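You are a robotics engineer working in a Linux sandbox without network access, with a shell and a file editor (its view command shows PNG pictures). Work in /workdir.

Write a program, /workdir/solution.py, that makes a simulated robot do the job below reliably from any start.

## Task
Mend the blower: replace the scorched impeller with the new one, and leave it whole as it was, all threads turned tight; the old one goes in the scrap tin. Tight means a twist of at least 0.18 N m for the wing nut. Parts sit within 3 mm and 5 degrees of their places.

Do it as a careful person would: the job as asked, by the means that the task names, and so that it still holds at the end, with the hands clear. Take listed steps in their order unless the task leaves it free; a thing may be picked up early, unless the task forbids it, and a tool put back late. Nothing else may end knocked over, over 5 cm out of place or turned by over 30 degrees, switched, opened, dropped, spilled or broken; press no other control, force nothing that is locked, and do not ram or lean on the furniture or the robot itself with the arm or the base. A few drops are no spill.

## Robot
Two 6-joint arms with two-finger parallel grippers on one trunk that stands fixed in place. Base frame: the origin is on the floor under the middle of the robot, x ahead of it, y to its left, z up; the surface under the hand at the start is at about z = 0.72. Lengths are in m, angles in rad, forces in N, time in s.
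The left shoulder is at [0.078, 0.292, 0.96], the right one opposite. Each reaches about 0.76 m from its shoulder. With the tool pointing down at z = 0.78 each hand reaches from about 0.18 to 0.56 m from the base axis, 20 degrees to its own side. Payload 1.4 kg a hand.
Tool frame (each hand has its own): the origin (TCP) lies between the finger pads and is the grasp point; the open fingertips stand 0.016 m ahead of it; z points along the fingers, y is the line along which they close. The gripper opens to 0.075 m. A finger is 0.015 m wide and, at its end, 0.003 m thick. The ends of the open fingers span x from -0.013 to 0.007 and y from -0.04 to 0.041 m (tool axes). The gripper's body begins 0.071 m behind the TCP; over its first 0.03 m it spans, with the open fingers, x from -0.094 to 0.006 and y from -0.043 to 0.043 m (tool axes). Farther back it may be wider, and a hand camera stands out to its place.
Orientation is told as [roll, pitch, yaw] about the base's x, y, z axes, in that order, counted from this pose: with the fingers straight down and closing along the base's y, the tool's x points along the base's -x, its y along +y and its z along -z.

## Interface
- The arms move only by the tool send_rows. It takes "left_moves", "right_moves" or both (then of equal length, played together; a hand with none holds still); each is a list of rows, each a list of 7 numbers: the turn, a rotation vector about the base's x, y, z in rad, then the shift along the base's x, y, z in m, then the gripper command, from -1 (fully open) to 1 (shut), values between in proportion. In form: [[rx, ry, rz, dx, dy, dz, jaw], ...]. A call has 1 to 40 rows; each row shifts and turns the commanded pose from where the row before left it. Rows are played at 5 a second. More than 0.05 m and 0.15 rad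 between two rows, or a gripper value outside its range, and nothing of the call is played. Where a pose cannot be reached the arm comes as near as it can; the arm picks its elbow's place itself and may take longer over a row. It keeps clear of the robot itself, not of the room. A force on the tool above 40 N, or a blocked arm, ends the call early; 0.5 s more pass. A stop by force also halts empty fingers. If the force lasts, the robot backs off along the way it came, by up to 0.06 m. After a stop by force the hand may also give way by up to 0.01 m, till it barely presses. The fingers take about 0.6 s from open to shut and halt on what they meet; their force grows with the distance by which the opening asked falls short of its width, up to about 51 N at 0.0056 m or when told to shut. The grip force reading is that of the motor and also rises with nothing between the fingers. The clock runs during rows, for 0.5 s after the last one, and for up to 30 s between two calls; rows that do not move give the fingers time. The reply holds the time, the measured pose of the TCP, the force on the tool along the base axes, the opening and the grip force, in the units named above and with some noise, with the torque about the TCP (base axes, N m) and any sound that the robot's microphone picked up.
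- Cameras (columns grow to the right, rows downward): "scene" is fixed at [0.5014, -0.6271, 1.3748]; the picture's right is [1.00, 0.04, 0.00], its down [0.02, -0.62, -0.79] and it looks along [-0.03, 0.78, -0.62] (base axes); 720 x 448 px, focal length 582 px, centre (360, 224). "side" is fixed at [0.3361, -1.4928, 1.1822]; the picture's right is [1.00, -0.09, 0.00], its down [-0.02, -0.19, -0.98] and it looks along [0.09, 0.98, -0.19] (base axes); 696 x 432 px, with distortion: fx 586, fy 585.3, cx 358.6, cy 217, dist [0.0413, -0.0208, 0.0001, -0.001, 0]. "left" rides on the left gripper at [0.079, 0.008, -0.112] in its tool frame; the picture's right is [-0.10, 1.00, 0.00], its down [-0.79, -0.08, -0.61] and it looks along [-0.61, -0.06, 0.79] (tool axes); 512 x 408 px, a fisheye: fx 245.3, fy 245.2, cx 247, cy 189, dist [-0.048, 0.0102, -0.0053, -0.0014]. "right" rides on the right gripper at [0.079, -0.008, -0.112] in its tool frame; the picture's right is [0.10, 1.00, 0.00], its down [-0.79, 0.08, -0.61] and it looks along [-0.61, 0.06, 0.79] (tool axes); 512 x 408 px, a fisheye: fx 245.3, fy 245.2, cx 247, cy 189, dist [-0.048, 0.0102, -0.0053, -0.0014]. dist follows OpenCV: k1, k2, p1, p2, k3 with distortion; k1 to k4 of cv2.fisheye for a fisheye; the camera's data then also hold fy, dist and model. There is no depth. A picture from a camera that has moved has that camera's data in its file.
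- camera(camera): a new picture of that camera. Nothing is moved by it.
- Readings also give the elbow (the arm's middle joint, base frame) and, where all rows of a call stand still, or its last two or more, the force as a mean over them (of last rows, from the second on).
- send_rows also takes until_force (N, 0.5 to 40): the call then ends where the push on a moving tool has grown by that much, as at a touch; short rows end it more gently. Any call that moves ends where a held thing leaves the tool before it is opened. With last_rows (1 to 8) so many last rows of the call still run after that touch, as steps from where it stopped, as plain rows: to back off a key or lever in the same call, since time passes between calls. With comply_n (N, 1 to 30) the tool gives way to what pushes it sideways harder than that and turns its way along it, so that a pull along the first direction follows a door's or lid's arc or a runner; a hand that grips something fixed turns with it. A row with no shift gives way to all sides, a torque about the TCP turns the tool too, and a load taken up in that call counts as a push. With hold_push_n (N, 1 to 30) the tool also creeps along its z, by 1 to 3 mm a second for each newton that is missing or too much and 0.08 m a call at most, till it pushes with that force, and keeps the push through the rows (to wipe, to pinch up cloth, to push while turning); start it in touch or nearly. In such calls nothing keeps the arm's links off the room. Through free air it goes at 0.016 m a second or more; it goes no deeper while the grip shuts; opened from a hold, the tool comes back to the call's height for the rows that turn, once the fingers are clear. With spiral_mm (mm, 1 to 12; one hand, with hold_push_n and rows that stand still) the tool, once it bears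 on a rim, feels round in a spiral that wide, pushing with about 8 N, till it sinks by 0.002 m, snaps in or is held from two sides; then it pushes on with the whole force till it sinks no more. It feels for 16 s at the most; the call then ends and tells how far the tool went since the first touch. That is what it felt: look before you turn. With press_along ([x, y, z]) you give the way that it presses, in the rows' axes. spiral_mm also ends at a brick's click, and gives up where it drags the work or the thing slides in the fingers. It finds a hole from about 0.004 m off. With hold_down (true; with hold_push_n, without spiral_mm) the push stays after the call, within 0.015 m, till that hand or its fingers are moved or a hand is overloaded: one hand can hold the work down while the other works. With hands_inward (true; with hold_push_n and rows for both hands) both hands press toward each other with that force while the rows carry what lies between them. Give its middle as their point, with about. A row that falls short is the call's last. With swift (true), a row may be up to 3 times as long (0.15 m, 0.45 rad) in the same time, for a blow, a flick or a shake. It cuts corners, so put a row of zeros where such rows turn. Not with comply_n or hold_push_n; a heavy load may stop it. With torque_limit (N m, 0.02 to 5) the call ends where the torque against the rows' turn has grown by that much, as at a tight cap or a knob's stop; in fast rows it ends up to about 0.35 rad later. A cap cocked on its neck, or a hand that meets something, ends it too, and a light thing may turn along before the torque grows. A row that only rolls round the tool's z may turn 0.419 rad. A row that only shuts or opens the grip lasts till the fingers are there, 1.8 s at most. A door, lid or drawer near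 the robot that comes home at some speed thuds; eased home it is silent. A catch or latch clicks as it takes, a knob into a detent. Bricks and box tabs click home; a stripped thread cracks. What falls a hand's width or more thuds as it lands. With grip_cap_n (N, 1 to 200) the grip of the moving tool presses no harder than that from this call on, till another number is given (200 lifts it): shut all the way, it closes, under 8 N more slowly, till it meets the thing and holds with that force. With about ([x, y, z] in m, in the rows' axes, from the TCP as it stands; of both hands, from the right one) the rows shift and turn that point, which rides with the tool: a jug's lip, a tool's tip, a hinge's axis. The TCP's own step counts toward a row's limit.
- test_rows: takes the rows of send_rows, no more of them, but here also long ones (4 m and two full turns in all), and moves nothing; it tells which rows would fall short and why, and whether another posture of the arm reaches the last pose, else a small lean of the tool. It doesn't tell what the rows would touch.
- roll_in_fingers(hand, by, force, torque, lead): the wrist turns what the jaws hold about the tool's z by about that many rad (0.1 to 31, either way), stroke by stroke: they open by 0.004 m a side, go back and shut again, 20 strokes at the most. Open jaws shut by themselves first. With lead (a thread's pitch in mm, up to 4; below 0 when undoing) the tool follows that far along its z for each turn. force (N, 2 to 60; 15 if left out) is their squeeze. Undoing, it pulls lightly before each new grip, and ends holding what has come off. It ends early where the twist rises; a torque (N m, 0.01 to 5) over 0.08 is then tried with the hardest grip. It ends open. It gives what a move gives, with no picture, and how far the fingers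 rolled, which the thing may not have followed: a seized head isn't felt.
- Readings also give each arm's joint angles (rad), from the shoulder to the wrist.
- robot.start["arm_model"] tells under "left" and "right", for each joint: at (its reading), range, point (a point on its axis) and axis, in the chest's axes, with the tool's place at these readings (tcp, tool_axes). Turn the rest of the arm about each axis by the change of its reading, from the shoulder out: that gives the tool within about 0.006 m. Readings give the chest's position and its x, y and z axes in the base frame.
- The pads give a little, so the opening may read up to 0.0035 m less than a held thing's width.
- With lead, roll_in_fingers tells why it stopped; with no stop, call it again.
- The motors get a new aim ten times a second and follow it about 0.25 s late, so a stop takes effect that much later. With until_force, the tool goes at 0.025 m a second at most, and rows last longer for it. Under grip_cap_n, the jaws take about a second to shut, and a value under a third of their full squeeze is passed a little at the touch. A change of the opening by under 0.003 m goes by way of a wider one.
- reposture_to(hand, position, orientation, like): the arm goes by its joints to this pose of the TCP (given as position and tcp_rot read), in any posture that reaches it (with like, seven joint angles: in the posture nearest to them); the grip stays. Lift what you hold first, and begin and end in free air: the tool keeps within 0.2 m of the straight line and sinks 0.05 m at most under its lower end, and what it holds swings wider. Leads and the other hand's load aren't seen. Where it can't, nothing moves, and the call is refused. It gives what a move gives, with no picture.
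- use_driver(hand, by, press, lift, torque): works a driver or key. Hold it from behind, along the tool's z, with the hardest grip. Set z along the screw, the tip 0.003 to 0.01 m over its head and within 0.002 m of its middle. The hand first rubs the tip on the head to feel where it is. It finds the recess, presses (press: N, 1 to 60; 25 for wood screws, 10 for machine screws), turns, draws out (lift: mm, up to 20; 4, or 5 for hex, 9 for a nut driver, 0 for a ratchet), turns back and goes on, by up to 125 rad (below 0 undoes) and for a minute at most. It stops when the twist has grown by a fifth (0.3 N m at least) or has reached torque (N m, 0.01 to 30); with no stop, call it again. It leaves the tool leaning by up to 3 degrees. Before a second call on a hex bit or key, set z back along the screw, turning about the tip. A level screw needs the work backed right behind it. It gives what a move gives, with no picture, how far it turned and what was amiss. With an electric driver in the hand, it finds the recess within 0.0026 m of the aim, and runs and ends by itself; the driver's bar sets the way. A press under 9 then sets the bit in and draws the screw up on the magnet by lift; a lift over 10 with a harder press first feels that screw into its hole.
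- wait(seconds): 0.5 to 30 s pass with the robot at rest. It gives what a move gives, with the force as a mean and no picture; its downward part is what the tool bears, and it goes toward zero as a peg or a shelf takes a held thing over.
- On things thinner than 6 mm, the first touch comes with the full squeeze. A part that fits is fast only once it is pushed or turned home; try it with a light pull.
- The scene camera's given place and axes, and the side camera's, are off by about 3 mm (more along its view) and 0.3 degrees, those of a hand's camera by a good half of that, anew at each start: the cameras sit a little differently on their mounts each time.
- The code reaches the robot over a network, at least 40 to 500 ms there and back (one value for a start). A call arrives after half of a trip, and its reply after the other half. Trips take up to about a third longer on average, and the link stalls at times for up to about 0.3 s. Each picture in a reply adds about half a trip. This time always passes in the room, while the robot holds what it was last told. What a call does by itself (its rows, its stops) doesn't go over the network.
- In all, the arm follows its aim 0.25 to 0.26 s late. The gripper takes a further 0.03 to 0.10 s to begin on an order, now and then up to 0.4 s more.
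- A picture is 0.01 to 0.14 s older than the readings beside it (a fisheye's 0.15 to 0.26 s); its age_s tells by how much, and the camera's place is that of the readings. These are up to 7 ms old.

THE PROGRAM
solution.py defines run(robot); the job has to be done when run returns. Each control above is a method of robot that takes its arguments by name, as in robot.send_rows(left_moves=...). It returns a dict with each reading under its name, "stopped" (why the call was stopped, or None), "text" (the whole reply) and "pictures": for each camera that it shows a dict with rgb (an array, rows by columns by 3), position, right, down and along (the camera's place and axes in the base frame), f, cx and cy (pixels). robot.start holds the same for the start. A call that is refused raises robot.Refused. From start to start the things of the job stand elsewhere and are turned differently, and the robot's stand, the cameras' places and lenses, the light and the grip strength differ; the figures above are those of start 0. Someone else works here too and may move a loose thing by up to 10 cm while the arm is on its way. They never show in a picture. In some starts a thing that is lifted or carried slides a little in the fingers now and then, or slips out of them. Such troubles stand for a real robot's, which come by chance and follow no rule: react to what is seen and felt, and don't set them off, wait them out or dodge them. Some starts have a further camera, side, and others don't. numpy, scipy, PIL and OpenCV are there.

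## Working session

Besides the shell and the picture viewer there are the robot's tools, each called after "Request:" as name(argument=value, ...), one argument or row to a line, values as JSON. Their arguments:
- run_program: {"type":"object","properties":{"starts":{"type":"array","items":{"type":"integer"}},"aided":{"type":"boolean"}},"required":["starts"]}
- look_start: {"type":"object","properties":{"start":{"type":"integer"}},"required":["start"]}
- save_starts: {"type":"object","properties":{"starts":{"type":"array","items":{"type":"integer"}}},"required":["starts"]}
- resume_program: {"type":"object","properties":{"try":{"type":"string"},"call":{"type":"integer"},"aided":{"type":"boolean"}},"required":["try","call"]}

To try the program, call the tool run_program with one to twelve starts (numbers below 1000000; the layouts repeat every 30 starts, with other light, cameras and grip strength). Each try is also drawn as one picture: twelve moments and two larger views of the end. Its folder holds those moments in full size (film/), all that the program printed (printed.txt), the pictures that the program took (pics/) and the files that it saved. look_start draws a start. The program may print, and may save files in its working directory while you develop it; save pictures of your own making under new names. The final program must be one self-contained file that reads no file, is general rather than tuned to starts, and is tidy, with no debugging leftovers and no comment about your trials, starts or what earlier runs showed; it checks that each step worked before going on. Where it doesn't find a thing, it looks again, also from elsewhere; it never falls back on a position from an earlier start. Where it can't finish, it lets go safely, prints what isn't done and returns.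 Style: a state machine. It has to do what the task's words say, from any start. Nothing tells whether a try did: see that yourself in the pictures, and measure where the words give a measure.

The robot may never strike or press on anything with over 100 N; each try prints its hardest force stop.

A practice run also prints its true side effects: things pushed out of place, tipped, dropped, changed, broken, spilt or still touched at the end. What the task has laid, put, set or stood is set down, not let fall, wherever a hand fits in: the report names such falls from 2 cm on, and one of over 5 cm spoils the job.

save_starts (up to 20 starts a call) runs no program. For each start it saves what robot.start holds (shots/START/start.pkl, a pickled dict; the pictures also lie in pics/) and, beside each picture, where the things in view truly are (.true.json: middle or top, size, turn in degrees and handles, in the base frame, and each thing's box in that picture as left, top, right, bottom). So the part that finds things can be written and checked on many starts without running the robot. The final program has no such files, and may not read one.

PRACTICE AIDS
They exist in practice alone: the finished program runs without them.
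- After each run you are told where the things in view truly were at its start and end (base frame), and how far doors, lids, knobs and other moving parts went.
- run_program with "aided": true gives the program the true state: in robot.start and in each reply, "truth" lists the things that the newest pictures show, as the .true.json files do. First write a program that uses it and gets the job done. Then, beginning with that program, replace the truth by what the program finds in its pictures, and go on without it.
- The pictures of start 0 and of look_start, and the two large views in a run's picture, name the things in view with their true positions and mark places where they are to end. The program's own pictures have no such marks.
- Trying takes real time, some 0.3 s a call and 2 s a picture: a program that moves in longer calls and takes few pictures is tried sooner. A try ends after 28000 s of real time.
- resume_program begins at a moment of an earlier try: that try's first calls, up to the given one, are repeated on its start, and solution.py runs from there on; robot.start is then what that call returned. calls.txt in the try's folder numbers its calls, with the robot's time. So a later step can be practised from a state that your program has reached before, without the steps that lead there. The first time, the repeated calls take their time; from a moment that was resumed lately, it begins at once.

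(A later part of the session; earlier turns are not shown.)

View /tmp/o.png

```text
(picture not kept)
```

```bash
cd /workdir; cat src/d_things.py src/f_eyes.py
```

```text
# ---------------------------------------------------------------- the things of the job

TABLE = 0.72
STUD, STUD_TOP, SHAFT_TOP, FREE_NUT, PITCH = 0.072, 0.084, 0.062, 0.082, 0.001

Grip = namedtuple('Grip', 'turn height ledge width opening askews offset', defaults=[(0,), 0])
Grip.__doc__ = """The hand's yaw and the fingertips' height on a part, the height of a face that they can feel
for (or None), the part's width there, the opening to come with, what may be added to the yaw, and how far
along the part the fingers go."""


class Thing:
    """What a thing looks like: shapes to fit, and bodies that show in its colour from afar."""

    def __init__(self, name, shapes, colour, period, bodies=None):
        self.name, self.shapes, self.colour, self.period = name, shapes, colour, period
        self.bodies = bodies or [shape.corners for shape in shapes if shape.colour]
        self.corners = np.vstack([shape.corners for shape in shapes])
        self.half = abs(self.corners).max(0)
        self.state, self.pose, self.may_tilt = 'loose', None, False

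    def alike(self, pose):
        """The poses that look the same as this one, which is the first."""
        return [pose @ flat(0, 0, 0, turn) for turn in np.arange(0, 6.28, self.period)]

    def distance(self, pose, points):
        """How far points are from the box that holds the thing in this pose."""
        return np.linalg.norm(np.maximum(abs(carry(inv(pose), points)) - self.half, 0), axis=-1)

    def same_way(self, pose, other):
        """The pose that looks like the one, and is turned most like the other."""
        return max(self.alike(pose), key=lambda pose: np.cos(heading(pose) - heading(other)))


class Part(Thing):
    """A thing that is handled.

    Its pose counts from the blower while it is 'fitted', from the camera while it is 'held',
    and from the base while it is 'loose'.
    """

    def __init__(self, name, shapes, colour, period, home, grip, bodies=None):
        super().__init__(name, shapes, colour, period, bodies)
        self.home, self.grip, self.may_tilt = home, grip, colour != 'grey'
        self.state, self.pose, self.spot, self.upturned = 'fitted', home, None, False


class Guard(Part):
    """The finger guard; on its back it looks different, and is gripped by an end of its strap."""

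    HEIGHT = 0.021

    def __init__(self, upturned=False):
        super().__init__('finger guard', [Box(0, self.HEIGHT, 0.084, 0.029)], 'grey', np.pi, shift(0, 0, 0.074), None)
        self.lay(upturned)

    def lay(self, upturned):
        self.upturned, strap = upturned, self.HEIGHT if upturned else 0.002
        top = Rim(self.HEIGHT, 0.029, 'light' if upturned else 'grey')
        ends = around(2, 0.057, Box(strap - 0.002, strap, 0.027, 0.011, 'any'))
        if upturned:
            body = [*ends, Drum(0, self.HEIGHT - 0.0005, 0.029), Rim(self.HEIGHT, -0.027, 'light')]
            self.grip = Grip(0, 0.011, None, 0.022, 0.042, (0, np.pi), 0.066)
        else:
            body = [Box(0, strap, 0.084, 0.011, 'any'), Drum(0, self.HEIGHT, 0.029, 'any')]
            self.grip = Grip(np.pi / 2, 0.0045, strap, 0.0577, 0.075)
        self.shapes = [*body, top, *around(2, STUD, Rim(strap, -0.003, 'any'))]
        self.bodies = [shape.corners for shape in (top, *ends)]


def make_blower():
    base, block = Box(0, 0.008, 0.105, 0.062, 'dark'), Box(0.007, 0.0435, 0.0852, 0.0453, 'blue')
    outlet = Placed(shift(0, -0.017, 0), Box(0.04, 0.068, 0.03, 0.013))
    shapes = [base, block, Drum(0.04, 0.069, 0.041), Rim(0.07, 0.0422, 'light'), Rim(0.07, -0.036, 'light'),
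              *around(2, 0, Placed(flat(0, 0.07, 0, np.pi / 2), outlet)),
              *around(2, STUD, Drum(0.04, 0.069, 0.007), Rim(0.07, 0.0078, 'light'), Drum(0.07, STUD_TOP, 0.002))]
    return Thing('blower', shapes, 'blue or black', np.pi, [base.corners, Box(0, 0.074, 0.085, 0.044).corners])


def make_tin():
    rim, bowl = Box(0.031, 0.034, 0.075, 0.06, 'orange'), Box(0, 0.031, 0.069, 0.054, 'orange')
    return Thing('scrap tin', [rim, bowl], 'red', np.pi, [np.vstack([rim.corners, bowl.corners])])


def make_nut(side):
    shapes = [Drum(0, 0.009, 0.007), Box(0.004, 0.018, 0.017, 0.002)]
    tops = [Rim(0.009, 0.007, None).corners]
    for x, edge in product((-1, 1), ([(0.006, 0.009), (0.012, 0.018)], [(0.012, 0.018), (0.016, 0.018)])):
        tops.append(np.array([[x * r, y, z] for r, z in edge for y in (-0.0015, 0.0015)]))
    return Part('wing nut', shapes, 'grey', np.pi, shift(side * STUD, 0, 0.076),
                Grip(0, 0.0022, 0, 0.013, 0.034, (0, -0.25, 0.25, -0.45, 0.45)), tops)


def make_cover():
    shapes = [Box(0.0005, 0.0035, 0.0855, 0.0442, 'blue'), Drum(0.004, 0.018, 0.026),
              *around(2, STUD, Rim(0.004, -0.003, 'any'))]
    return Part('fan cover', shapes, 'blue', np.pi, shift(0, 0, 0.07),
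                Grip(np.pi / 2, 0.006, 0.004, 0.0514, 0.072))


def make_impeller(name, colour, edge, ledge):
    shapes = [Drum(0, 0.003, 0.032, edge), Drum(0.003, 0.039, 0.0075, edge), Rim(0.039, 0.0075, 'light'),
              *around(8, 0.0195, Box(0.003, 0.018, 0.012, 0.0012, edge), Box(0.0175, 0.0185, 0.01, 0.001, 'light'))]
    return Part(name, shapes, colour, np.pi / 4, shift(0, 0, 0.047), Grip(0, 0.027, ledge, 0.0142, 0.04))


def search(picture, thing, middle, reach, alone=False):
    """Where the thing may stand within reach of a middle, level with it: (score, pose), the best first."""
    size, found = max(thing.half[:2]), []
    turns = [flat(0, 0, 0, yaw) for yaw in np.arange(0, thing.period - 0.01, np.pi / 12)]
    for score, rough in matches(picture, thing.bodies, thing.colour, middle, reach, size / 16, turns, alone):
        if score < 0.3:
            break
        turns = [flat(0, 0, 0, heading(rough) + yaw) for yaw in np.linspace(-0.24, 0.24, 9)]
        found.append(matches(picture, thing.bodies, thing.colour, rough[:3, 3], size / 2, size / 36, turns)[0])
    return sorted(found, key=first, reverse=True)


def doubt(tilt, yaw, place, height):
    return np.diag(np.array([tilt, tilt, yaw, place, place, height]) ** 2)


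# ---------------------------------------------------------------- keeping track of the things

TILTS = [(0, 0, 0), (0.02, 0, 0), (0.015, 0, 0.3), (0.015, 0, -0.3), (0.015, 0.35, 0), (0.015, -0.35, 0)]


def agreed(fitters, pose, spread):
    """Fits a pose to one picture after the other; returns its support, how many pictures show it, and the pose."""
    support = views = 0
    for fitter in fitters:
        fit = fitter.fit(inv(fitter.picture.pose) @ pose, spread, 10, 0.05)
        if fit.good > max(15, 0.3 * fit.seen):
            pose, views = fitter.picture.pose @ fit.pose, views + (fit.good > 0.36 * fit.seen)
            spread = np.linalg.inv(np.linalg.inv(spread) + fit.information) + doubt(0.02, 0.02, 0.003, 0.003)
        support += fit.good ** 2 / fit.seen
    return support, views, pose


class Eyes:
    """Finds and follows the things with the working hand's camera."""

    def __init__(self, arm):
        self.arm, self.calibration = arm, arm.calibration
        self.blower, self.tin, self.table = make_blower(), make_tin(), None
        self.nuts, self.guard, self.cover = [make_nut(1), make_nut(-1)], Guard(), make_cover()
        self.old = make_impeller('scorched impeller', 'brown', 'any', None)
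        self.new = make_impeller('new impeller', 'orange', 'orange', 0.018)
        self.new.state, self.new.pose = 'loose', None
        self.parts = [self.cover, self.guard, *self.nuts, self.old, self.new]
        self.aside, self.shunned = -0.17, []

    def held(self):
        return next((part for part in self.parts if part.state == 'held'), None)

    def where(self, thing):
        """A thing's pose in the base frame."""
        if thing.state == 'fitted':
            return self.blower.pose @ thing.pose
        return self.arm.camera() @ thing.pose if thing.state == 'held' else thing.pose

    def set_height(self, part, height):
        """Moves a part along the line of sight to the height at which it was felt."""
        pose, camera = self.where(part), self.arm.camera()
        ray = (pose - camera)[:3, 3]
        pose = shift(*ray * (height - pose[2, 3]) / ray[2]) @ pose
        part.pose = inv(camera) @ pose if part.state == 'held' else pose

    def look(self):
        """A picture; a part in the hand is measured in it and then masked."""
        picture, part = self.arm.look(), self.held()
        if part and part not in self.nuts:
            self.follow(picture, part)
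        for shape in part.shapes if part else ():
            picture.hide(carry(part.pose, shape.corners))
        return picture

    def follow(self, picture, part):
        """Measures a part in the hand, where it may have sunk and turned."""
        spread = doubt(0.01 if part.may_tilt else 0.003, 0.04, 0.0006, 0.003)
        across = inv(self.calibration.seat @ part.pose)[:3, 1]
        spread[3:, 3:] += np.outer(across, across) * 0.0015 ** 2
        fitter, weight = EdgeFit(picture, part.shapes), np.linalg.inv(spread)
        fit = fitter.refine(part.pose, part.pose, weight)
        if fit.good < 0.6 * fit.seen:
            slides = product(np.linspace(0, 0.012, 4), np.linspace(-0.14, 0.14, 5))
            slid = max((fitter.refine(part.pose @ flat(0, 0, -drop, yaw), part.pose, weight) for drop, yaw in slides),
                       key=lambda fit: fit.good)
            fit = slid if slid.good > 1.15 * fit.good else fit
        if fit.good > max(20, 0.3 * fit.seen):
            part.pose = fit.pose

    def fitter(self, picture, thing):
        """An edge fit for a thing; the blower's takes in the parts that are on it."""
        shapes = list(thing.shapes)
        for part in self.parts if thing is self.blower else ():
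            if part.state == 'fitted':
                shapes += [Placed(part.pose, shape, mute=part is not self.cover) for shape in part.shapes]
            elif part is self.cover and part.state == 'loose' and apart(part.pose, self.calibration.blower) < 0.1:
                shapes += [Placed(part.home, shape, mute=True) for shape in part.shapes]
        return EdgeFit(picture, shapes)

    def see_blower(self, picture=None, reach=30):
        """Corrects the arm's calibration by a view of the blower; returns how well it was seen, 0 if not at all."""
        picture = picture or self.look()
        seen = self.calibration.observe(self.fitter(picture, self.blower), reach)
        picture.pose, self.blower.pose = self.arm.camera(), self.calibration.blower
        return seen

    def hover(self, point, height, roll=0.0, lean=0.2):
        pose = hand_at([*point[:2], TABLE + height], self.arm.bearing(point) + roll, lean)
        return self.arm.nearest(shift(*-0.02 * towards(self.arm.bearing(point))) @ pose)

    def travel(self, goal):
        """Goes as near to a goal as the arm reaches, over the things on the table and round the leaflet."""
        part, table, goal = self.held(), self.table, self.arm.nearest(goal)
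        height, here = TRAVEL + (part.grip.height if part else 0), self.arm.pose()
        if table and apart(here, goal) > 0.15:
            way = here[:3, 3] + np.linspace(0.25, 0.75, 5)[:, None] * (goal - here)[:3, 3]
            room = table.headroom(way)
            if room.min() < 0.13:
                point = way[room.argmin()] - (0.15 - room.min()) * towards(heading(table.leaflet.pose) + np.pi / 2)
                turn = self.arm.bearing(point) - self.arm.bearing(goal[:3, 3])
                via = turned(frame(goal[:3, :3], [*point[:2], height + 0.016]), point, turn)
                self.arm.travel(self.arm.nearest(via), height)
        self.arm.travel(goal, height)

    def views_of(self, thing):
        """Pictures of the place where a thing is taken to be, from those sides where the hand has room."""
        for roll in (0, -0.9, 0.9):
            pose = self.hover(thing.pose[:3, 3], 0.15, roll)
            if self.table.leaflet.distance(self.table.leaflet.pose, carry(pose, HAND)).min() > 0.02:
                self.travel(pose)
                yield self.look()

    def sweep(self):
        """Pictures of the whole table from above, from other places than the last time."""
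        pictures = []
        for bearing in np.radians([-25, -45, -5, 15, 40, 65]) + self.aside:
            point = self.arm.base + 0.25 * towards(bearing) + (TABLE + 0.275) * UP
            self.arm.travel(hand_at(point, bearing, 0.28 - 0.12 * bearing), point[2] - 0.01)
            pictures.append(self.look())
            if self.blower.pose is not None and abs(self.arm.bearing(self.blower.pose[:3, 3]) - bearing) < 0.6:
                self.see_blower(pictures[-1])
        self.aside = 0 if self.aside else -0.17
        return pictures

    def confirm(self, picture, thing, pose):
        """A thing's pose by its edges, from a rough one, and the share of them that bears it out."""
        spread = doubt(0.08 if thing.may_tilt else 0.03 if slant(pose) > 0.06 else 0.003, 0.1, 0.005, 0.004)
        starts = [pose]
        if thing is self.tin:
            spread, starts = doubt(0.01, 0.1, 0.01, 0.001), [pose, pose @ flat(0, 0, 0, np.pi / 2)]
        elif thing is self.blower:
            spread = doubt(0.03, 0.1, 0.015, 0.015)
        fitter = self.fitter(picture, thing)
        fits = [fitter.fit(inv(picture.pose) @ start, spread, 10, 0.05) for start in starts]
        return max(((fit.good / fit.seen * (fit.good > 15), picture.pose @ fit.pose) for fit in fits), key=first)

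    def sightings(self, picture, thing, middle, reach):
        """Poses of a thing near a middle that its colour and its edges bear out, as (score, pose)."""
        found, alone = [], thing in self.nuts and reach > 0.03
        for score, pose in search(picture, thing, middle, reach, alone):
            if thing in self.nuts:
                clear = all(other.distance(other.pose, pose[:3, 3]) > 0.004
                            for other in self.parts if other is not thing and other.state == 'loose')
                if score > 0.42 + 0.12 * alone and clear:
                    found.append((score, pose))
            elif score > 0.4:
                borne, pose = self.confirm(picture, thing, pose)
                if borne > 0.33:
                    found.append((score * borne, pose))
        return sorted(found, key=first, reverse=True)

    def in_range(self, thing, point):
        return norm((point - self.arm.base)[:2]) < (0.88 if thing is self.tin else 0.7)

    def patches(self, pictures, thing, middles):
        """Pairs of a picture and a middle that it shows; without middles, these cover the table."""
        middles = middles or [middle for middle in level_grid([0.45, 0.2, TABLE], 0.44, 0.22).reshape(-1, 3)
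                              if middle[0] > 0.1 and self.in_range(thing, middle)]
        return [(picture, np.array(middle)) for picture, middle in product(pictures, middles)
                if picture.from_above(level_grid(middle, 0.1, 0.05))[1].any()]

    def candidates(self, pictures, thing, middles=None):
        """Where the thing may stand, near the middles or else anywhere on the table, the likeliest first."""
        found = [sighting for picture, middle in self.patches(pictures, thing, middles)
                 for sighting in self.sightings(picture, thing, middle, 0.12)]
        poses = [pose for _, pose in sorted(found, key=first, reverse=True) if self.in_range(thing, pose[:3, 3])]
        return [pose for i, pose in enumerate(poses) if all(apart(pose, other) > 0.05 for other in poses[:i])]

    def landing(self, pictures, part, middles):
        """The best supported (support, pose) of a part that may lie tilted; several views must agree."""
        fitters, guesses = {picture: EdgeFit(picture, part.shapes) for picture in pictures}, []
        rough = [(score, pose, picture) for picture, middle in self.patches(pictures, part, middles)
                 for score, pose in search(picture, part, middle, 0.15) if self.in_range(part, pose[:3, 3])]
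        for (_, pose, picture), (rise, *tilt) in product(sorted(rough, key=first, reverse=True)[:10], TILTS):
            ray = (pose - picture.pose)[:3, 3]
            start = shift(*ray * rise / ray[2]) @ pose @ frame(rot([*tilt, 0]), 0)
            guesses.append(agreed([fitters[picture]], start, doubt(0.15, 0.1, 0.008, 0.012)) + (picture,))
        found = []
        for _, _, pose, picture in sorted(guesses, key=first, reverse=True)[:6]:
            others = [fitter for fitter in fitters.values() if fitter.picture is not picture]
            found.append(agreed([fitters[picture]] + others, pose, doubt(0.08, 0.05, 0.005, 0.01)))
        found = [(support, pose) for support, views, pose in found if views > 1 and pose[2, 3] > TABLE - 0.012]
        return max(found, key=first, default=(0, None))

    def locate(self, pictures, thing, middles=None):
        """A loose thing's likeliest pose, or None; of the guard it also notes which side is up."""
        if thing is self.tin or thing in self.nuts:
            return next(iter(self.candidates(pictures, thing, middles)), None)
        if thing is not self.guard:
            return self.landing(pictures, thing, middles)[1]
        upright, upturned = (self.landing(pictures, Guard(side), middles) for side in (False, True))
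        thing.lay(upturned[0] > 1.35 * upright[0])
        pose = (upturned if thing.upturned else upright)[1]
        return pose if pose is None or slant(pose) > 0.06 else levelled(pose)

    def find_blower(self):
        """Finds the blower and calibrates the arm by views of it from several sides."""
        before, self.blower.pose, calibration = self.blower.pose, None, self.calibration
        for pose in self.candidates(self.sweep(), self.blower)[:3]:
            pose = pose if before is None else self.blower.same_way(pose, before)
            known, seen = (calibration.origin, calibration.state.copy(), calibration.spread.copy()), []
            calibration.place_blower(flat(*pose[:2, 3], TABLE, heading(pose)), 0.02, 0.1)
            for view in ((0.2, 0, 0.1), (0.16, 0, 0.3), (0.13, -1.3, 0.2), (0.13, 1.3, 0.2), (0.12, 0, 0)):
                self.arm.travel(self.hover(calibration.blower[:3, 3], *view), TABLE + (0.12 if seen else 0.26))
                seen.append(self.see_blower(reach=60 if len(seen) < 2 else 30))
                if not any(seen):
                    break
            if np.mean(seen[-3:]) > 0.48:
                return
            calibration.origin, calibration.state, calibration.spread = known
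        self.blower.pose = before
        raise Trouble('the blower was not found')

    def find(self, thing):
        """Measures a thing from where the hand is; returns how far it is from where it was taken to be."""
        before, picture = self.where(thing), self.look()
        if thing.state == 'fitted':
            self.see_blower(picture)
            return apart(self.where(thing), before)
        middle = np.r_[before[:2, 3], TABLE] if thing is self.tin else before[:3, 3]
        if thing in self.nuts:
            found = self.sightings(picture, thing, middle, 0.012) or self.sightings(picture, thing, middle, 0.13)
        else:
            borne, pose = self.confirm(picture, thing, before)
            found = [(0.7 * borne, pose)] if borne > 0.33 else []
            for reach in (0.02, 0.13) if borne < 0.62 else ():
                found += self.sightings(picture, thing, middle, reach)
        if not found:
            raise Trouble(f'the {thing.name} is not where it was')
        return self.note(thing, max(found, key=first)[1])

    def see_aloft(self, part):
        """Measures a part that the other hand holds out; returns whether it was seen."""
        picture = self.look()
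        fit = EdgeFit(picture, part.shapes).fit(inv(picture.pose) @ part.pose, doubt(0.07, 0.1, 0.02, 0.012), 45, 0.15)
        if fit.good > 0.44 * fit.seen:
            part.pose = picture.pose @ fit.pose
        return int(fit.good > 0.44 * fit.seen)

    def note(self, thing, pose):
        """Keeps a loose thing's new pose; returns how far it has moved."""
        moved, thing.pose = apart(thing.pose, pose), thing.same_way(pose, thing.pose)
        if moved > 0.025:
            for part in self.parts:
                part.spot = None
        return moved

    def seek(self, thing, pictures):
        """Looks for a loose thing about its last place, on the blower too, and then all over the table."""
        middles = [[*thing.pose[:2, 3], TABLE]]
        if thing is not self.tin and apart(thing.pose, self.blower.pose) < 0.2:
            middles.append(carry(self.blower.pose, (thing.home[2, 3] + 0.003) * UP))
        pose = self.locate(pictures + list(self.views_of(thing)), thing, middles)
        pose = self.locate(self.sweep(), thing) if pose is None else pose
        if pose is None:
            raise Trouble(f'the {thing.name} was not found')
        self.note(thing, pose)

    def in_tin(self, part):
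        return part.state == 'loose' and self.tin.distance(self.tin.pose, [*part.pose[:2, 3], TABLE]) < 0.001

    def in_place(self, part):
        """Whether a part that has just been let go is seen level in its place on the blower."""
        home = self.blower.pose @ part.home
        self.find(part)
        self.set_height(part, home[2, 3])
        return apart(part.pose, home) < 0.004 and slant(part.pose) < 0.07

    def survey(self):
        """Maps the table, finds the tin and the new impeller, and chooses a place for each part that comes off."""
        pictures = self.sweep()
        for roll in (-1.3, 1.3):
            self.arm.travel(self.hover(self.blower.pose[:3, 3], 0.24, roll, 0.1), TABLE + 0.24)
            pictures.append(self.look())
            self.see_blower(pictures[-1])
        self.table = Table(pictures, self.blower)
        for thing in (self.tin, self.new):
            if thing.pose is None:
                thing.pose = next(iter(self.candidates(pictures, thing)), None)
            if thing.pose is None:
                raise Trouble(f'the {thing.name} was not found')
        for part in self.parts:
            part.spot = None
        for part in (self.cover, self.guard, *self.nuts):
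            if part.state == 'fitted':
                self.spot_for(part)

    def spot_for(self, part):
        """The place on the table that is kept for a part."""
        if part.spot is None:
            others = [other for other in self.parts if other is not part]
            taken = [(other, other.pose) for other in [*others, self.tin, self.blower] if other.state == 'loose']
            taken += [(other, other.spot) for other in others if other.spot is not None]
            part.spot = self.table.spot_for(part, self.arm.base, taken + self.shunned)
        return part.spot
```

```bash
cd /workdir; cat src/b_vision.py
```

```text
# ---------------------------------------------------------------- pictures

WOOD = np.array([190, 152, 105], np.float32)
FINGER = np.array([[6, 0, 17], [6, 3, 17], [-3, 0, 17], [-14, 0, 2], [6, 7, -8],
                   [6, 27, -55], [6, 28, -72], [-53, 0, -50], [6, 0, -72]]) / 1000


def disc(radius):
    return cv2.getStructuringElement(cv2.MORPH_ELLIPSE, (2 * radius + 1,) * 2)


def sample(image, pixels):
    """Image values at pixels (any shape, last axis column and row); zero outside."""
    at = np.asarray(pixels, np.float32)
    grid = at.reshape(len(at), -1, 2)
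    values = cv2.remap(image, grid[..., 0], grid[..., 1], cv2.INTER_LINEAR)
    return values.reshape(at.shape[:-1] + image.shape[2:])


def ramp(values, low, high):
    return np.clip((values - low) / (high - low), 0, 1)


def hues(rgb):
    """Red over green and green over blue, as logarithms; shade leaves them much the same."""
    logs = np.log(rgb + 2)
    return logs[..., 0] - logs[..., 1], logs[..., 1] - logs[..., 2]


def colour_gains(rgb):
    """Gains that give the table top, the commonest warm colour, its usual look."""
    red, yellow = hues(cv2.blur(rgb, (5, 5)))
    lit = rgb[..., 0] > 60
    wood = lit & (red + yellow > 0.35) & (red + yellow < 1.1) & (yellow > 0.22) & (red < 0.55)
    if wood.mean() < 0.03:
        return np.ones(3, np.float32)
    for _ in range(4):
        wood = lit & (np.hypot(red - np.median(red[wood]), yellow - np.median(yellow[wood])) < 0.09)
    return WOOD / np.median(rgb[wood], 0)


def share(rgb, colour):
    """How much each pixel has of a named colour, from 0 to 1."""
    (red, yellow), light = hues(rgb), rgb.mean(-1)
    warmth = red + yellow
    return {
        'wood': lambda: ramp(warmth, 0.36, 0.46) * ramp(red, 0.42, 0.34) * ramp(light, 40, 60),
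        'grey': lambda: ramp(warmth, 0.54, 0.26) * ramp(warmth, -0.15, 0),
        'blue': lambda: ramp(warmth, -0.02, -0.2),
        'blue or black': lambda: ramp(warmth, 0.4, 0.25) * np.maximum(ramp(warmth, 0, -0.15), ramp(light, 100, 75)),
        'orange': lambda: ramp(red, 0.35, 0.5) * ramp(yellow - 0.6 * red, 0, 0.1) * ramp(rgb[..., 0], 55, 80),
        'red': lambda: ramp(red, 0.6, 0.8) * ramp(yellow - 0.6 * red, 0, -0.1),
        'brown': lambda: ramp(warmth, 0.2, 0.35) * ramp(red, 0.85, 0.7) * ramp(rgb[..., 0], 115, 85),
    }[colour]()


def contrast(rgb, colour):
    """An image that rises outward across the outline of a thing of that colour."""
    red, green, blue, light = rgb[..., 0], rgb[..., 1], rgb[..., 2], rgb.mean(2)
    return {
        'dark': lambda: light,
        'light': lambda: -light,
        'blue': lambda: red - blue,
        'grey': lambda: abs(red - blue - 0.12 * light),
        'orange': lambda: 1.5 * green - red,
        'any': lambda: rgb,
    }[colour]()


class Picture:
    """A picture of a hand's fisheye camera; `mask` marks the pixels that show the room."""

    def __init__(self, data, gains=1):
        axes = np.array([data['right'], data['down'], data['along']], float).T
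        self.pose = frame(orthonormal(axes), data['position'])
        self.focal = np.array([data['f'], data.get('fy', data['f'])])
        self.centre = np.array([data['cx'], data['cy']]) - 0.5
        self.k = np.array(data['dist'], float)
        self.rgb = np.asarray(data['rgb'], np.float32)[..., :3] * gains
        v, u = np.indices(self.rgb.shape[:2])
        self.mask = np.float32(np.hypot(u - self.centre[0], v - self.centre[1]) < 245)
        self.mask[:3] = self.mask[-3:] = self.mask[:, :3] = self.mask[:, -3:] = 0

    def pixels(self, points):
        """Where points, given in the camera's axes, show."""
        r = np.hypot(points[..., 0], points[..., 1]) + 1e-12
        t = np.minimum(np.arctan2(r, points[..., 2]), 1.4)
        k, s = self.k, t * t
        scale = t * (1 + s * (k[0] + s * (k[1] + s * (k[2] + s * k[3])))) / r
        return points[..., :2] * scale[..., None] * self.focal + self.centre

    def from_above(self, grid):
        """The colours at a grid of points in the base frame, and which of them are in view."""
        at = self.pixels(carry(inv(self.pose), grid))
        return sample(self.rgb, at), sample(self.mask, at) > 0.99

    def hide(self, corners):
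        """Masks a convex body, given by points in the camera's axes."""
        corners = corners[::max(1, len(corners) // 16)]
        between = np.vstack([(s * corners[:, None] + (1 - s) * corners).reshape(-1, 3) for s in (0.25, 0.5)])
        outline = cv2.convexHull(np.round(self.pixels(between)).astype(np.int32))
        cv2.fillConvexPoly(self.mask, outline, 0)
        cv2.polylines(self.mask, [outline], True, 0, 5)

    def hide_gripper(self, mount, width):
        for side in (-1, 1):
            finger = carry(inv(mount), FINGER * [1, side, 1] + [0, side * width / 2, 0])
            self.hide(finger[:5])
            self.hide(finger[3:])
        rail = self.pixels(carry(inv(mount), [[0.006, y, -0.061] for y in np.linspace(-0.08, 0.08, 17)]))
        body = np.vstack([rail, [[rail[-1, 0], 999], [rail[0, 0], 999]]])
        cv2.fillPoly(self.mask, [np.round(body).astype(np.int32)], 0)


# ---------------------------------------------------------------- shapes

class Box:
    """An upright box about the z axis; a shape without a colour only hides others."""

    solid = True

    def __init__(self, low, high, half_x, half_y, colour=None):
        self.middle, self.half = UP * (low + high) / 2, np.array([half_x, half_y, (high - low) / 2])
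        self.colour = colour
        self.corners = self.middle + np.array(list(product((-1, 1), repeat=3))) * self.half

    def outline(self, eye):
        """Points on the silhouette, with its direction there and the way out of the shape."""
        eye, axes, pieces = eye - self.middle, np.eye(3), [np.zeros((3, 0, 3))]
        for a, b, c in ((0, 1, 2), (1, 2, 0), (2, 0, 1)):
            count = int(round(self.half[a] / 0.0015))
            along = ((np.arange(count) + 0.5) / max(count, 1) * 2 - 1)[:, None] * self.half[a] * axes[a]
            for sb, sc in product((-1, 1), repeat=2):
                if count > 2 and (sb * eye[b] > self.half[b]) != (sc * eye[c] > self.half[c]):
                    out = sb * axes[b] + sc * axes[c]
                    pieces.append(np.broadcast_arrays(self.middle + out * self.half + along, axes[a], out))
        return [np.vstack(part) for part in zip(*pieces)]

    def hides(self, eye, points, grow):
        ray, eye = np.where(abs(points - eye) < 1e-9, 1e-9, points - eye), eye - self.middle
        a, b = (-self.half - grow - eye) / ray, (self.half + grow - eye) / ray
        enter, leave = np.minimum(a, b).max(1), np.maximum(a, b).min(1)
        return (enter < leave) & (enter < 1) & (leave > 0)


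def circle(radius, spacing=0.003):
    angles = np.linspace(0, 2 * np.pi, max(16, int(2 * np.pi * radius / spacing)), endpoint=False)
    return np.c_[np.cos(angles), np.sin(angles), 0 * angles]


class Drum:
    """An upright cylinder, used like Box."""

    solid = True

    def __init__(self, low, high, radius, colour=None):
        self.low, self.high, self.radius, self.colour = low, high, radius, colour
        self.corners = np.vstack([circle(0) * radius + z * UP for z in (low, high)])

    def outline(self, eye):
        out = circle(self.radius)
        near = (out @ eye > self.radius)[:, None]
        pieces = [[out * self.radius + np.where(near, self.low, self.high) * UP,
                   cross(UP, out), out + np.where(near, -1, 1) * UP]]
        distance = norm(eye[:2])
        heights = np.arange(self.low + 0.0015, self.high, 0.003)[:, None]
        for side in (-1, 1) if distance > self.radius else ():
            out = towards(np.arctan2(eye[1], eye[0]) + side * np.arccos(self.radius / distance))
            pieces.append(np.broadcast_arrays(out * self.radius + heights * UP, UP, out))
        return [np.vstack(part) for part in zip(*pieces)]

    def hides(self, eye, points, grow):
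        ray = points - eye
        a = (ray[:, :2] ** 2).sum(1) + 1e-12
        b = ray[:, :2] @ eye[:2]
        square = b * b - a * (eye[:2] @ eye[:2] - (self.radius + grow) ** 2)
        root = np.sqrt(np.maximum(square, 0))
        rise = np.where(abs(ray[:, 2]) < 1e-9, 1e-9, ray[:, 2])
        low, high = (self.low - eye[2]) / rise, (self.high + grow - eye[2]) / rise
        enter = np.maximum((-b - root) / a, np.minimum(low, high))
        leave = np.minimum((-b + root) / a, np.maximum(low, high))
        return (square > 0) & (enter < leave) & (enter < 1) & (leave > 0)


class Rim:
    """A level circle that bounds a top face; a negative radius makes it the edge of a hole."""

    solid = False

    def __init__(self, z, radius, colour):
        self.z, self.radius, self.colour = z, radius, colour
        self.corners = circle(0) * radius + z * UP

    def outline(self, eye):
        out = circle(abs(self.radius))
        return out * self.radius + self.z * UP, cross(UP, out), out

    def hides(self, eye, points, grow):
        return np.zeros(len(points), bool)


class Placed:
    """A shape moved to a pose; a mute one only hides others."""

    def __init__(self, pose, shape, mute=False):
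        self.pose, self.back, self.shape, self.solid = pose, inv(pose), shape, shape.solid
        self.colour, self.corners = None if mute else shape.colour, carry(pose, shape.corners)

    def outline(self, eye):
        points, along, out = self.shape.outline(carry(self.back, eye))
        return carry(self.pose, points), along @ self.back[:3, :3], out @ self.back[:3, :3]

    def hides(self, eye, points, grow):
        return self.shape.hides(carry(self.back, eye), carry(self.back, points), grow)


def around(count, radius, *shapes):
    """Copies of the shapes at even angles about the z axis, the first on the x axis."""
    return [Placed(flat(0, 0, 0, 2 * np.pi * k / count) @ shift(radius, 0, 0), shape)
            for k in range(count) for shape in shapes]


# ---------------------------------------------------------------- finding shapes in pictures

def level_grid(middle, reach, cell):
    """A square of points about a middle; rows run along x and columns along y."""
    steps = np.arange(-round(reach / cell), round(reach / cell) + 1) * cell
    return np.asarray(middle) + np.stack(np.broadcast_arrays(steps[:, None], steps, 0.0), -1)


def shadow(bodies, ray, cell, size):
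    """The bodies' shadow, cast along a ray on the plane z = 0, in a square of cells about the origin."""
    image = np.zeros((4 * size, 4 * size), np.uint8)
    for corners in bodies:
        cast = (corners - corners[:, 2:] * ray / ray[2])[:, 1::-1]
        cv2.fillConvexPoly(image, cv2.convexHull(np.round(4 * cast / cell + 2 * size - 0.5).astype(np.int32)), 255)
    return cv2.resize(image, (size, size), interpolation=cv2.INTER_AREA).astype(np.float32) / 255


def matches(picture, bodies, colour, middle, reach, cell, poses, alone=False):
    """Places within reach of a middle where the bodies' outline holds the colour and its border does not.

    The bodies are tried in each of the poses, which count from the middle; `alone` asks for bare table all round.
    Returns (score, pose) pairs, the best first; a perfect match scores 1.
    """
    ray = middle - picture.pose[:3, 3]
    posed = [[carry(pose, corners) for corners in bodies] for pose in poses]
    every = np.vstack(posed[0])
    extent = (np.linalg.norm(every[:, :2], axis=1) + abs(every[:, 2] * norm(ray[:2]) / ray[2])).max()
    border = max(2, int(0.2 * extent / cell))
    half = int(extent / cell) + border + 2
    grid = level_grid(middle, reach + half * cell, cell)
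    rgb, seen = picture.from_above(grid)
    shares, seen = np.float32(share(rgb, colour) * seen), np.float32(seen)
    scores = []
    for shapes in posed:
        inside = shadow(shapes, ray, cell, 2 * half + 1)
        outside = cv2.dilate(inside, disc(border + 1)) - cv2.dilate(inside, disc(1))
        means = [cv2.matchTemplate(shares, kernel, cv2.TM_CCORR)
                 / np.maximum(cv2.matchTemplate(seen, kernel, cv2.TM_CCORR), least * kernel.sum())
                 for kernel, least in ((inside, 0.75), (outside, 0.3))]
        scores.append(means[0] - means[1])
    best, which, found = np.max(scores, 0), np.argmax(scores, 0), []
    if alone:
        ring = np.float32(disc(half) - np.pad(disc(half - border), border))
        wood = cv2.matchTemplate(np.float32(share(rgb, 'wood') * seen), ring / ring.sum(), cv2.TM_CCORR)
        best *= ramp(wood, 0.5, 0.9)
    for _ in range(3):
        row, column = np.unravel_index(best.argmax(), best.shape)
        found.append((float(best[row, column]), shift(*grid[row + half, column + half]) @ poses[which[row, column]]))
        cv2.circle(best, (int(column), int(row)), max(3, half // 2), -1, -1)
    return found


Fit = namedtuple('Fit', 'pose information good seen')


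class EdgeFit:
    """Fits the pose of a set of shapes, in the camera's axes, to their outlines in a picture."""

    def __init__(self, picture, shapes):
        self.picture, self.shapes = picture, shapes
        self.images = {colour: contrast(picture.rgb, colour) for colour in {s.colour for s in shapes} if colour}

    def edges(self, T):
        """Points on the outlines, with their pixels, outward normals and colours."""
        eye = inv(T)[:3, 3]
        pieces = [(*s.outline(eye), s) for s in self.shapes if s.colour]
        owners = np.array([p[3] for p in pieces for _ in p[0]])
        colours, solid = np.array([s.colour for s in owners]), np.array([s.solid for s in owners])
        points, along, out = (np.vstack([p[i] for p in pieces]) for i in range(3))
        free = np.ones(len(points), bool)
        for shape in self.shapes:
            alike = solid & (colours == shape.colour)
            ends = points + (points - eye) * np.where(alike, 2, -0.02)[:, None]
            free &= (owners == shape) | ~shape.hides(eye, ends, 0.0015)
        at, ahead, beside = [self.picture.pixels(carry(T, points + d * 1e-4)) for d in (0, along, out)]
        normal = (ahead - at)[:, ::-1] * [1, -1]
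        normal /= np.linalg.norm(normal, axis=1, keepdims=True) + 1e-12
        normal *= np.sign((normal * (beside - at)).sum(1, keepdims=True))
        return points[free], at[free], normal[free], colours[free]

    def slopes(self, T, points):
        at = self.picture.pixels(carry(T, points))
        moved = [self.picture.pixels(carry(T @ exp6(d), points)) for d in np.eye(6) * 1e-5]
        return at, (np.stack(moved, -1) - at[..., None]) / 1e-5

    def search(self, image, at, normal, reach):
        """Offset and strength of the steepest rise along each normal."""
        steps = np.arange(-reach - 1.5, reach + 1.51, 0.5)
        line = at[:, None] + steps[None, :, None] * normal[:, None]
        side = (normal[:, ::-1] * [-1, 1])[:, None]
        values = sum(sample(image, line + k * side) for k in (-1, 0, 1)) / 3
        rise = values[:, 4:] - values[:, :-4]
        if rise.ndim == 3:
            rise = np.linalg.norm(rise, axis=2)
        best, rows = np.clip(rise.argmax(1), 1, rise.shape[1] - 2), np.arange(len(at))
        a, b, c = rise[rows, best - 1], rise[rows, best], rise[rows, best + 1]
        offset = steps[best + 2] + 0.25 * np.clip((a - c) / np.minimum(a - 2 * b + c, -1e-6), -2, 2)
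        free = sample(self.picture.mask, at + offset[:, None] * normal) > 0.99
        return offset, b * (free & (b >= a) & (b >= c))

    def refine(self, T, expected, weight, reaches=(5, 3, 2, 2)):
        """Returns the pose, its information matrix, and how many edge points fit of those in view."""
        for reach in reaches:
            points, at, normal, colours = self.edges(T)
            seen = sample(self.picture.mask, at) > 0.99 if len(at) else np.zeros(0, bool)
            if seen.sum() < 5:
                return Fit(T, np.zeros((6, 6)), 0, 1)
            points, at, normal, colours = points[seen], at[seen], normal[seen], colours[seen]
            offset, strength = np.zeros((2, len(at)))
            for colour in set(colours):
                own = colours == colour
                offset[own], strength[own] = self.search(self.images[colour], at[own], normal[own], reach)
            found, trust = at + offset[:, None] * normal, ramp(strength, 6, 26)
            for cut in (1.5 * reach, reach, 0.6 * reach):
                at, slope = self.slopes(T, points)
                miss, A = ((found - at) * normal).sum(1), np.einsum('ni,nij->nj', normal, slope)
                w = trust * np.clip(1 - (miss / cut) ** 2, 0, 1) ** 2
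                information = A.T @ (A * w[:, None])
                pull = A.T @ (w * miss) - weight @ log6(inv(expected) @ T)
                T = T @ exp6(np.linalg.solve(information + weight, pull))
        return Fit(T, information, (trust * (abs(miss) < 0.8)).sum(), len(at))

    def guesses(self, T, weight, reach, turn):
        """Rough poses, from sliding, turning and zooming the outline over the picture."""
        points, at, normal, colours = self.edges(T)
        rows, columns = self.picture.mask.shape
        inside = np.flatnonzero((abs(at - [columns / 2, rows / 2]) < [columns / 2, rows / 2]).all(1))
        if len(inside) < 6:
            return []
        some = inside[::max(1, len(inside) // 100)]
        points, at, normal, colours = points[some], at[some], normal[some].astype(np.float32), colours[some]
        fields, pad = {}, reach + 100
        for colour in set(colours):
            image = cv2.GaussianBlur(np.atleast_3d(self.images[colour]).mean(2), (0, 0), 1.5)
            slope = np.dstack([cv2.Sobel(image, -1, 1, 0), cv2.Sobel(image, -1, 0, 1)]) / 8
            slope *= self.picture.mask[..., None] / (np.linalg.norm(slope, axis=2, keepdims=True) + 4)
            fields[colour] = np.pad(slope, ((pad, pad), (pad, pad), (0, 0)))
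        middle, found, zooms = at.mean(0), [], max(2, reach // 15)
        for angle, zoom in product(np.arange(-turn, turn + 0.01, 0.025), 1 + 0.03 * np.arange(-zooms, zooms + 1)):
            moved = (at - middle) @ (zoom * rot(UP * angle)[:2, :2]).T + middle
            votes = 0
            for (u, v), n, colour in zip(np.round(moved).astype(int) + pad, normal, colours):
                rise = fields[colour][v - reach:v + reach + 1:2, u - reach:u + reach + 1:2] @ n
                votes = votes + (abs(rise) if colour == 'any' else np.maximum(rise, 0)) ** 3
            row, column = np.unravel_index(votes.argmax(), votes.shape)
            found.append((votes.max(), moved + [2 * column - reach, 2 * row - reach]))
        poses, outlines = [], []
        for _, moved in sorted(found, key=first, reverse=True):
            if len(outlines) <= zooms and all(abs(moved - other).max() > 4 for other in outlines):
                outlines.append(moved)
        for moved in outlines:
            X = T
            for _ in range(4):
                at, slope = self.slopes(X, points)
                A = slope.reshape(-1, 6)
                pull = A.T @ (moved - at).ravel() / len(at) - weight @ log6(inv(T) @ X)
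                X = X @ exp6(np.linalg.solve(A.T @ A / len(at) + weight, pull))
            poses.append(X)
        return poses

    def fit(self, expected, spread, reach=30, turn=0.075):
        """The best fit about an expected pose whose covariance is `spread`."""
        weight = np.linalg.inv(spread)
        best = self.refine(expected, expected, weight)
        if reach and best.good < 0.75 * best.seen:
            tries = [self.refine(T, expected, weight) for T in self.guesses(expected, weight, reach, turn)]
            best = max([best] + tries, key=lambda fit: fit.good)
        return best
```

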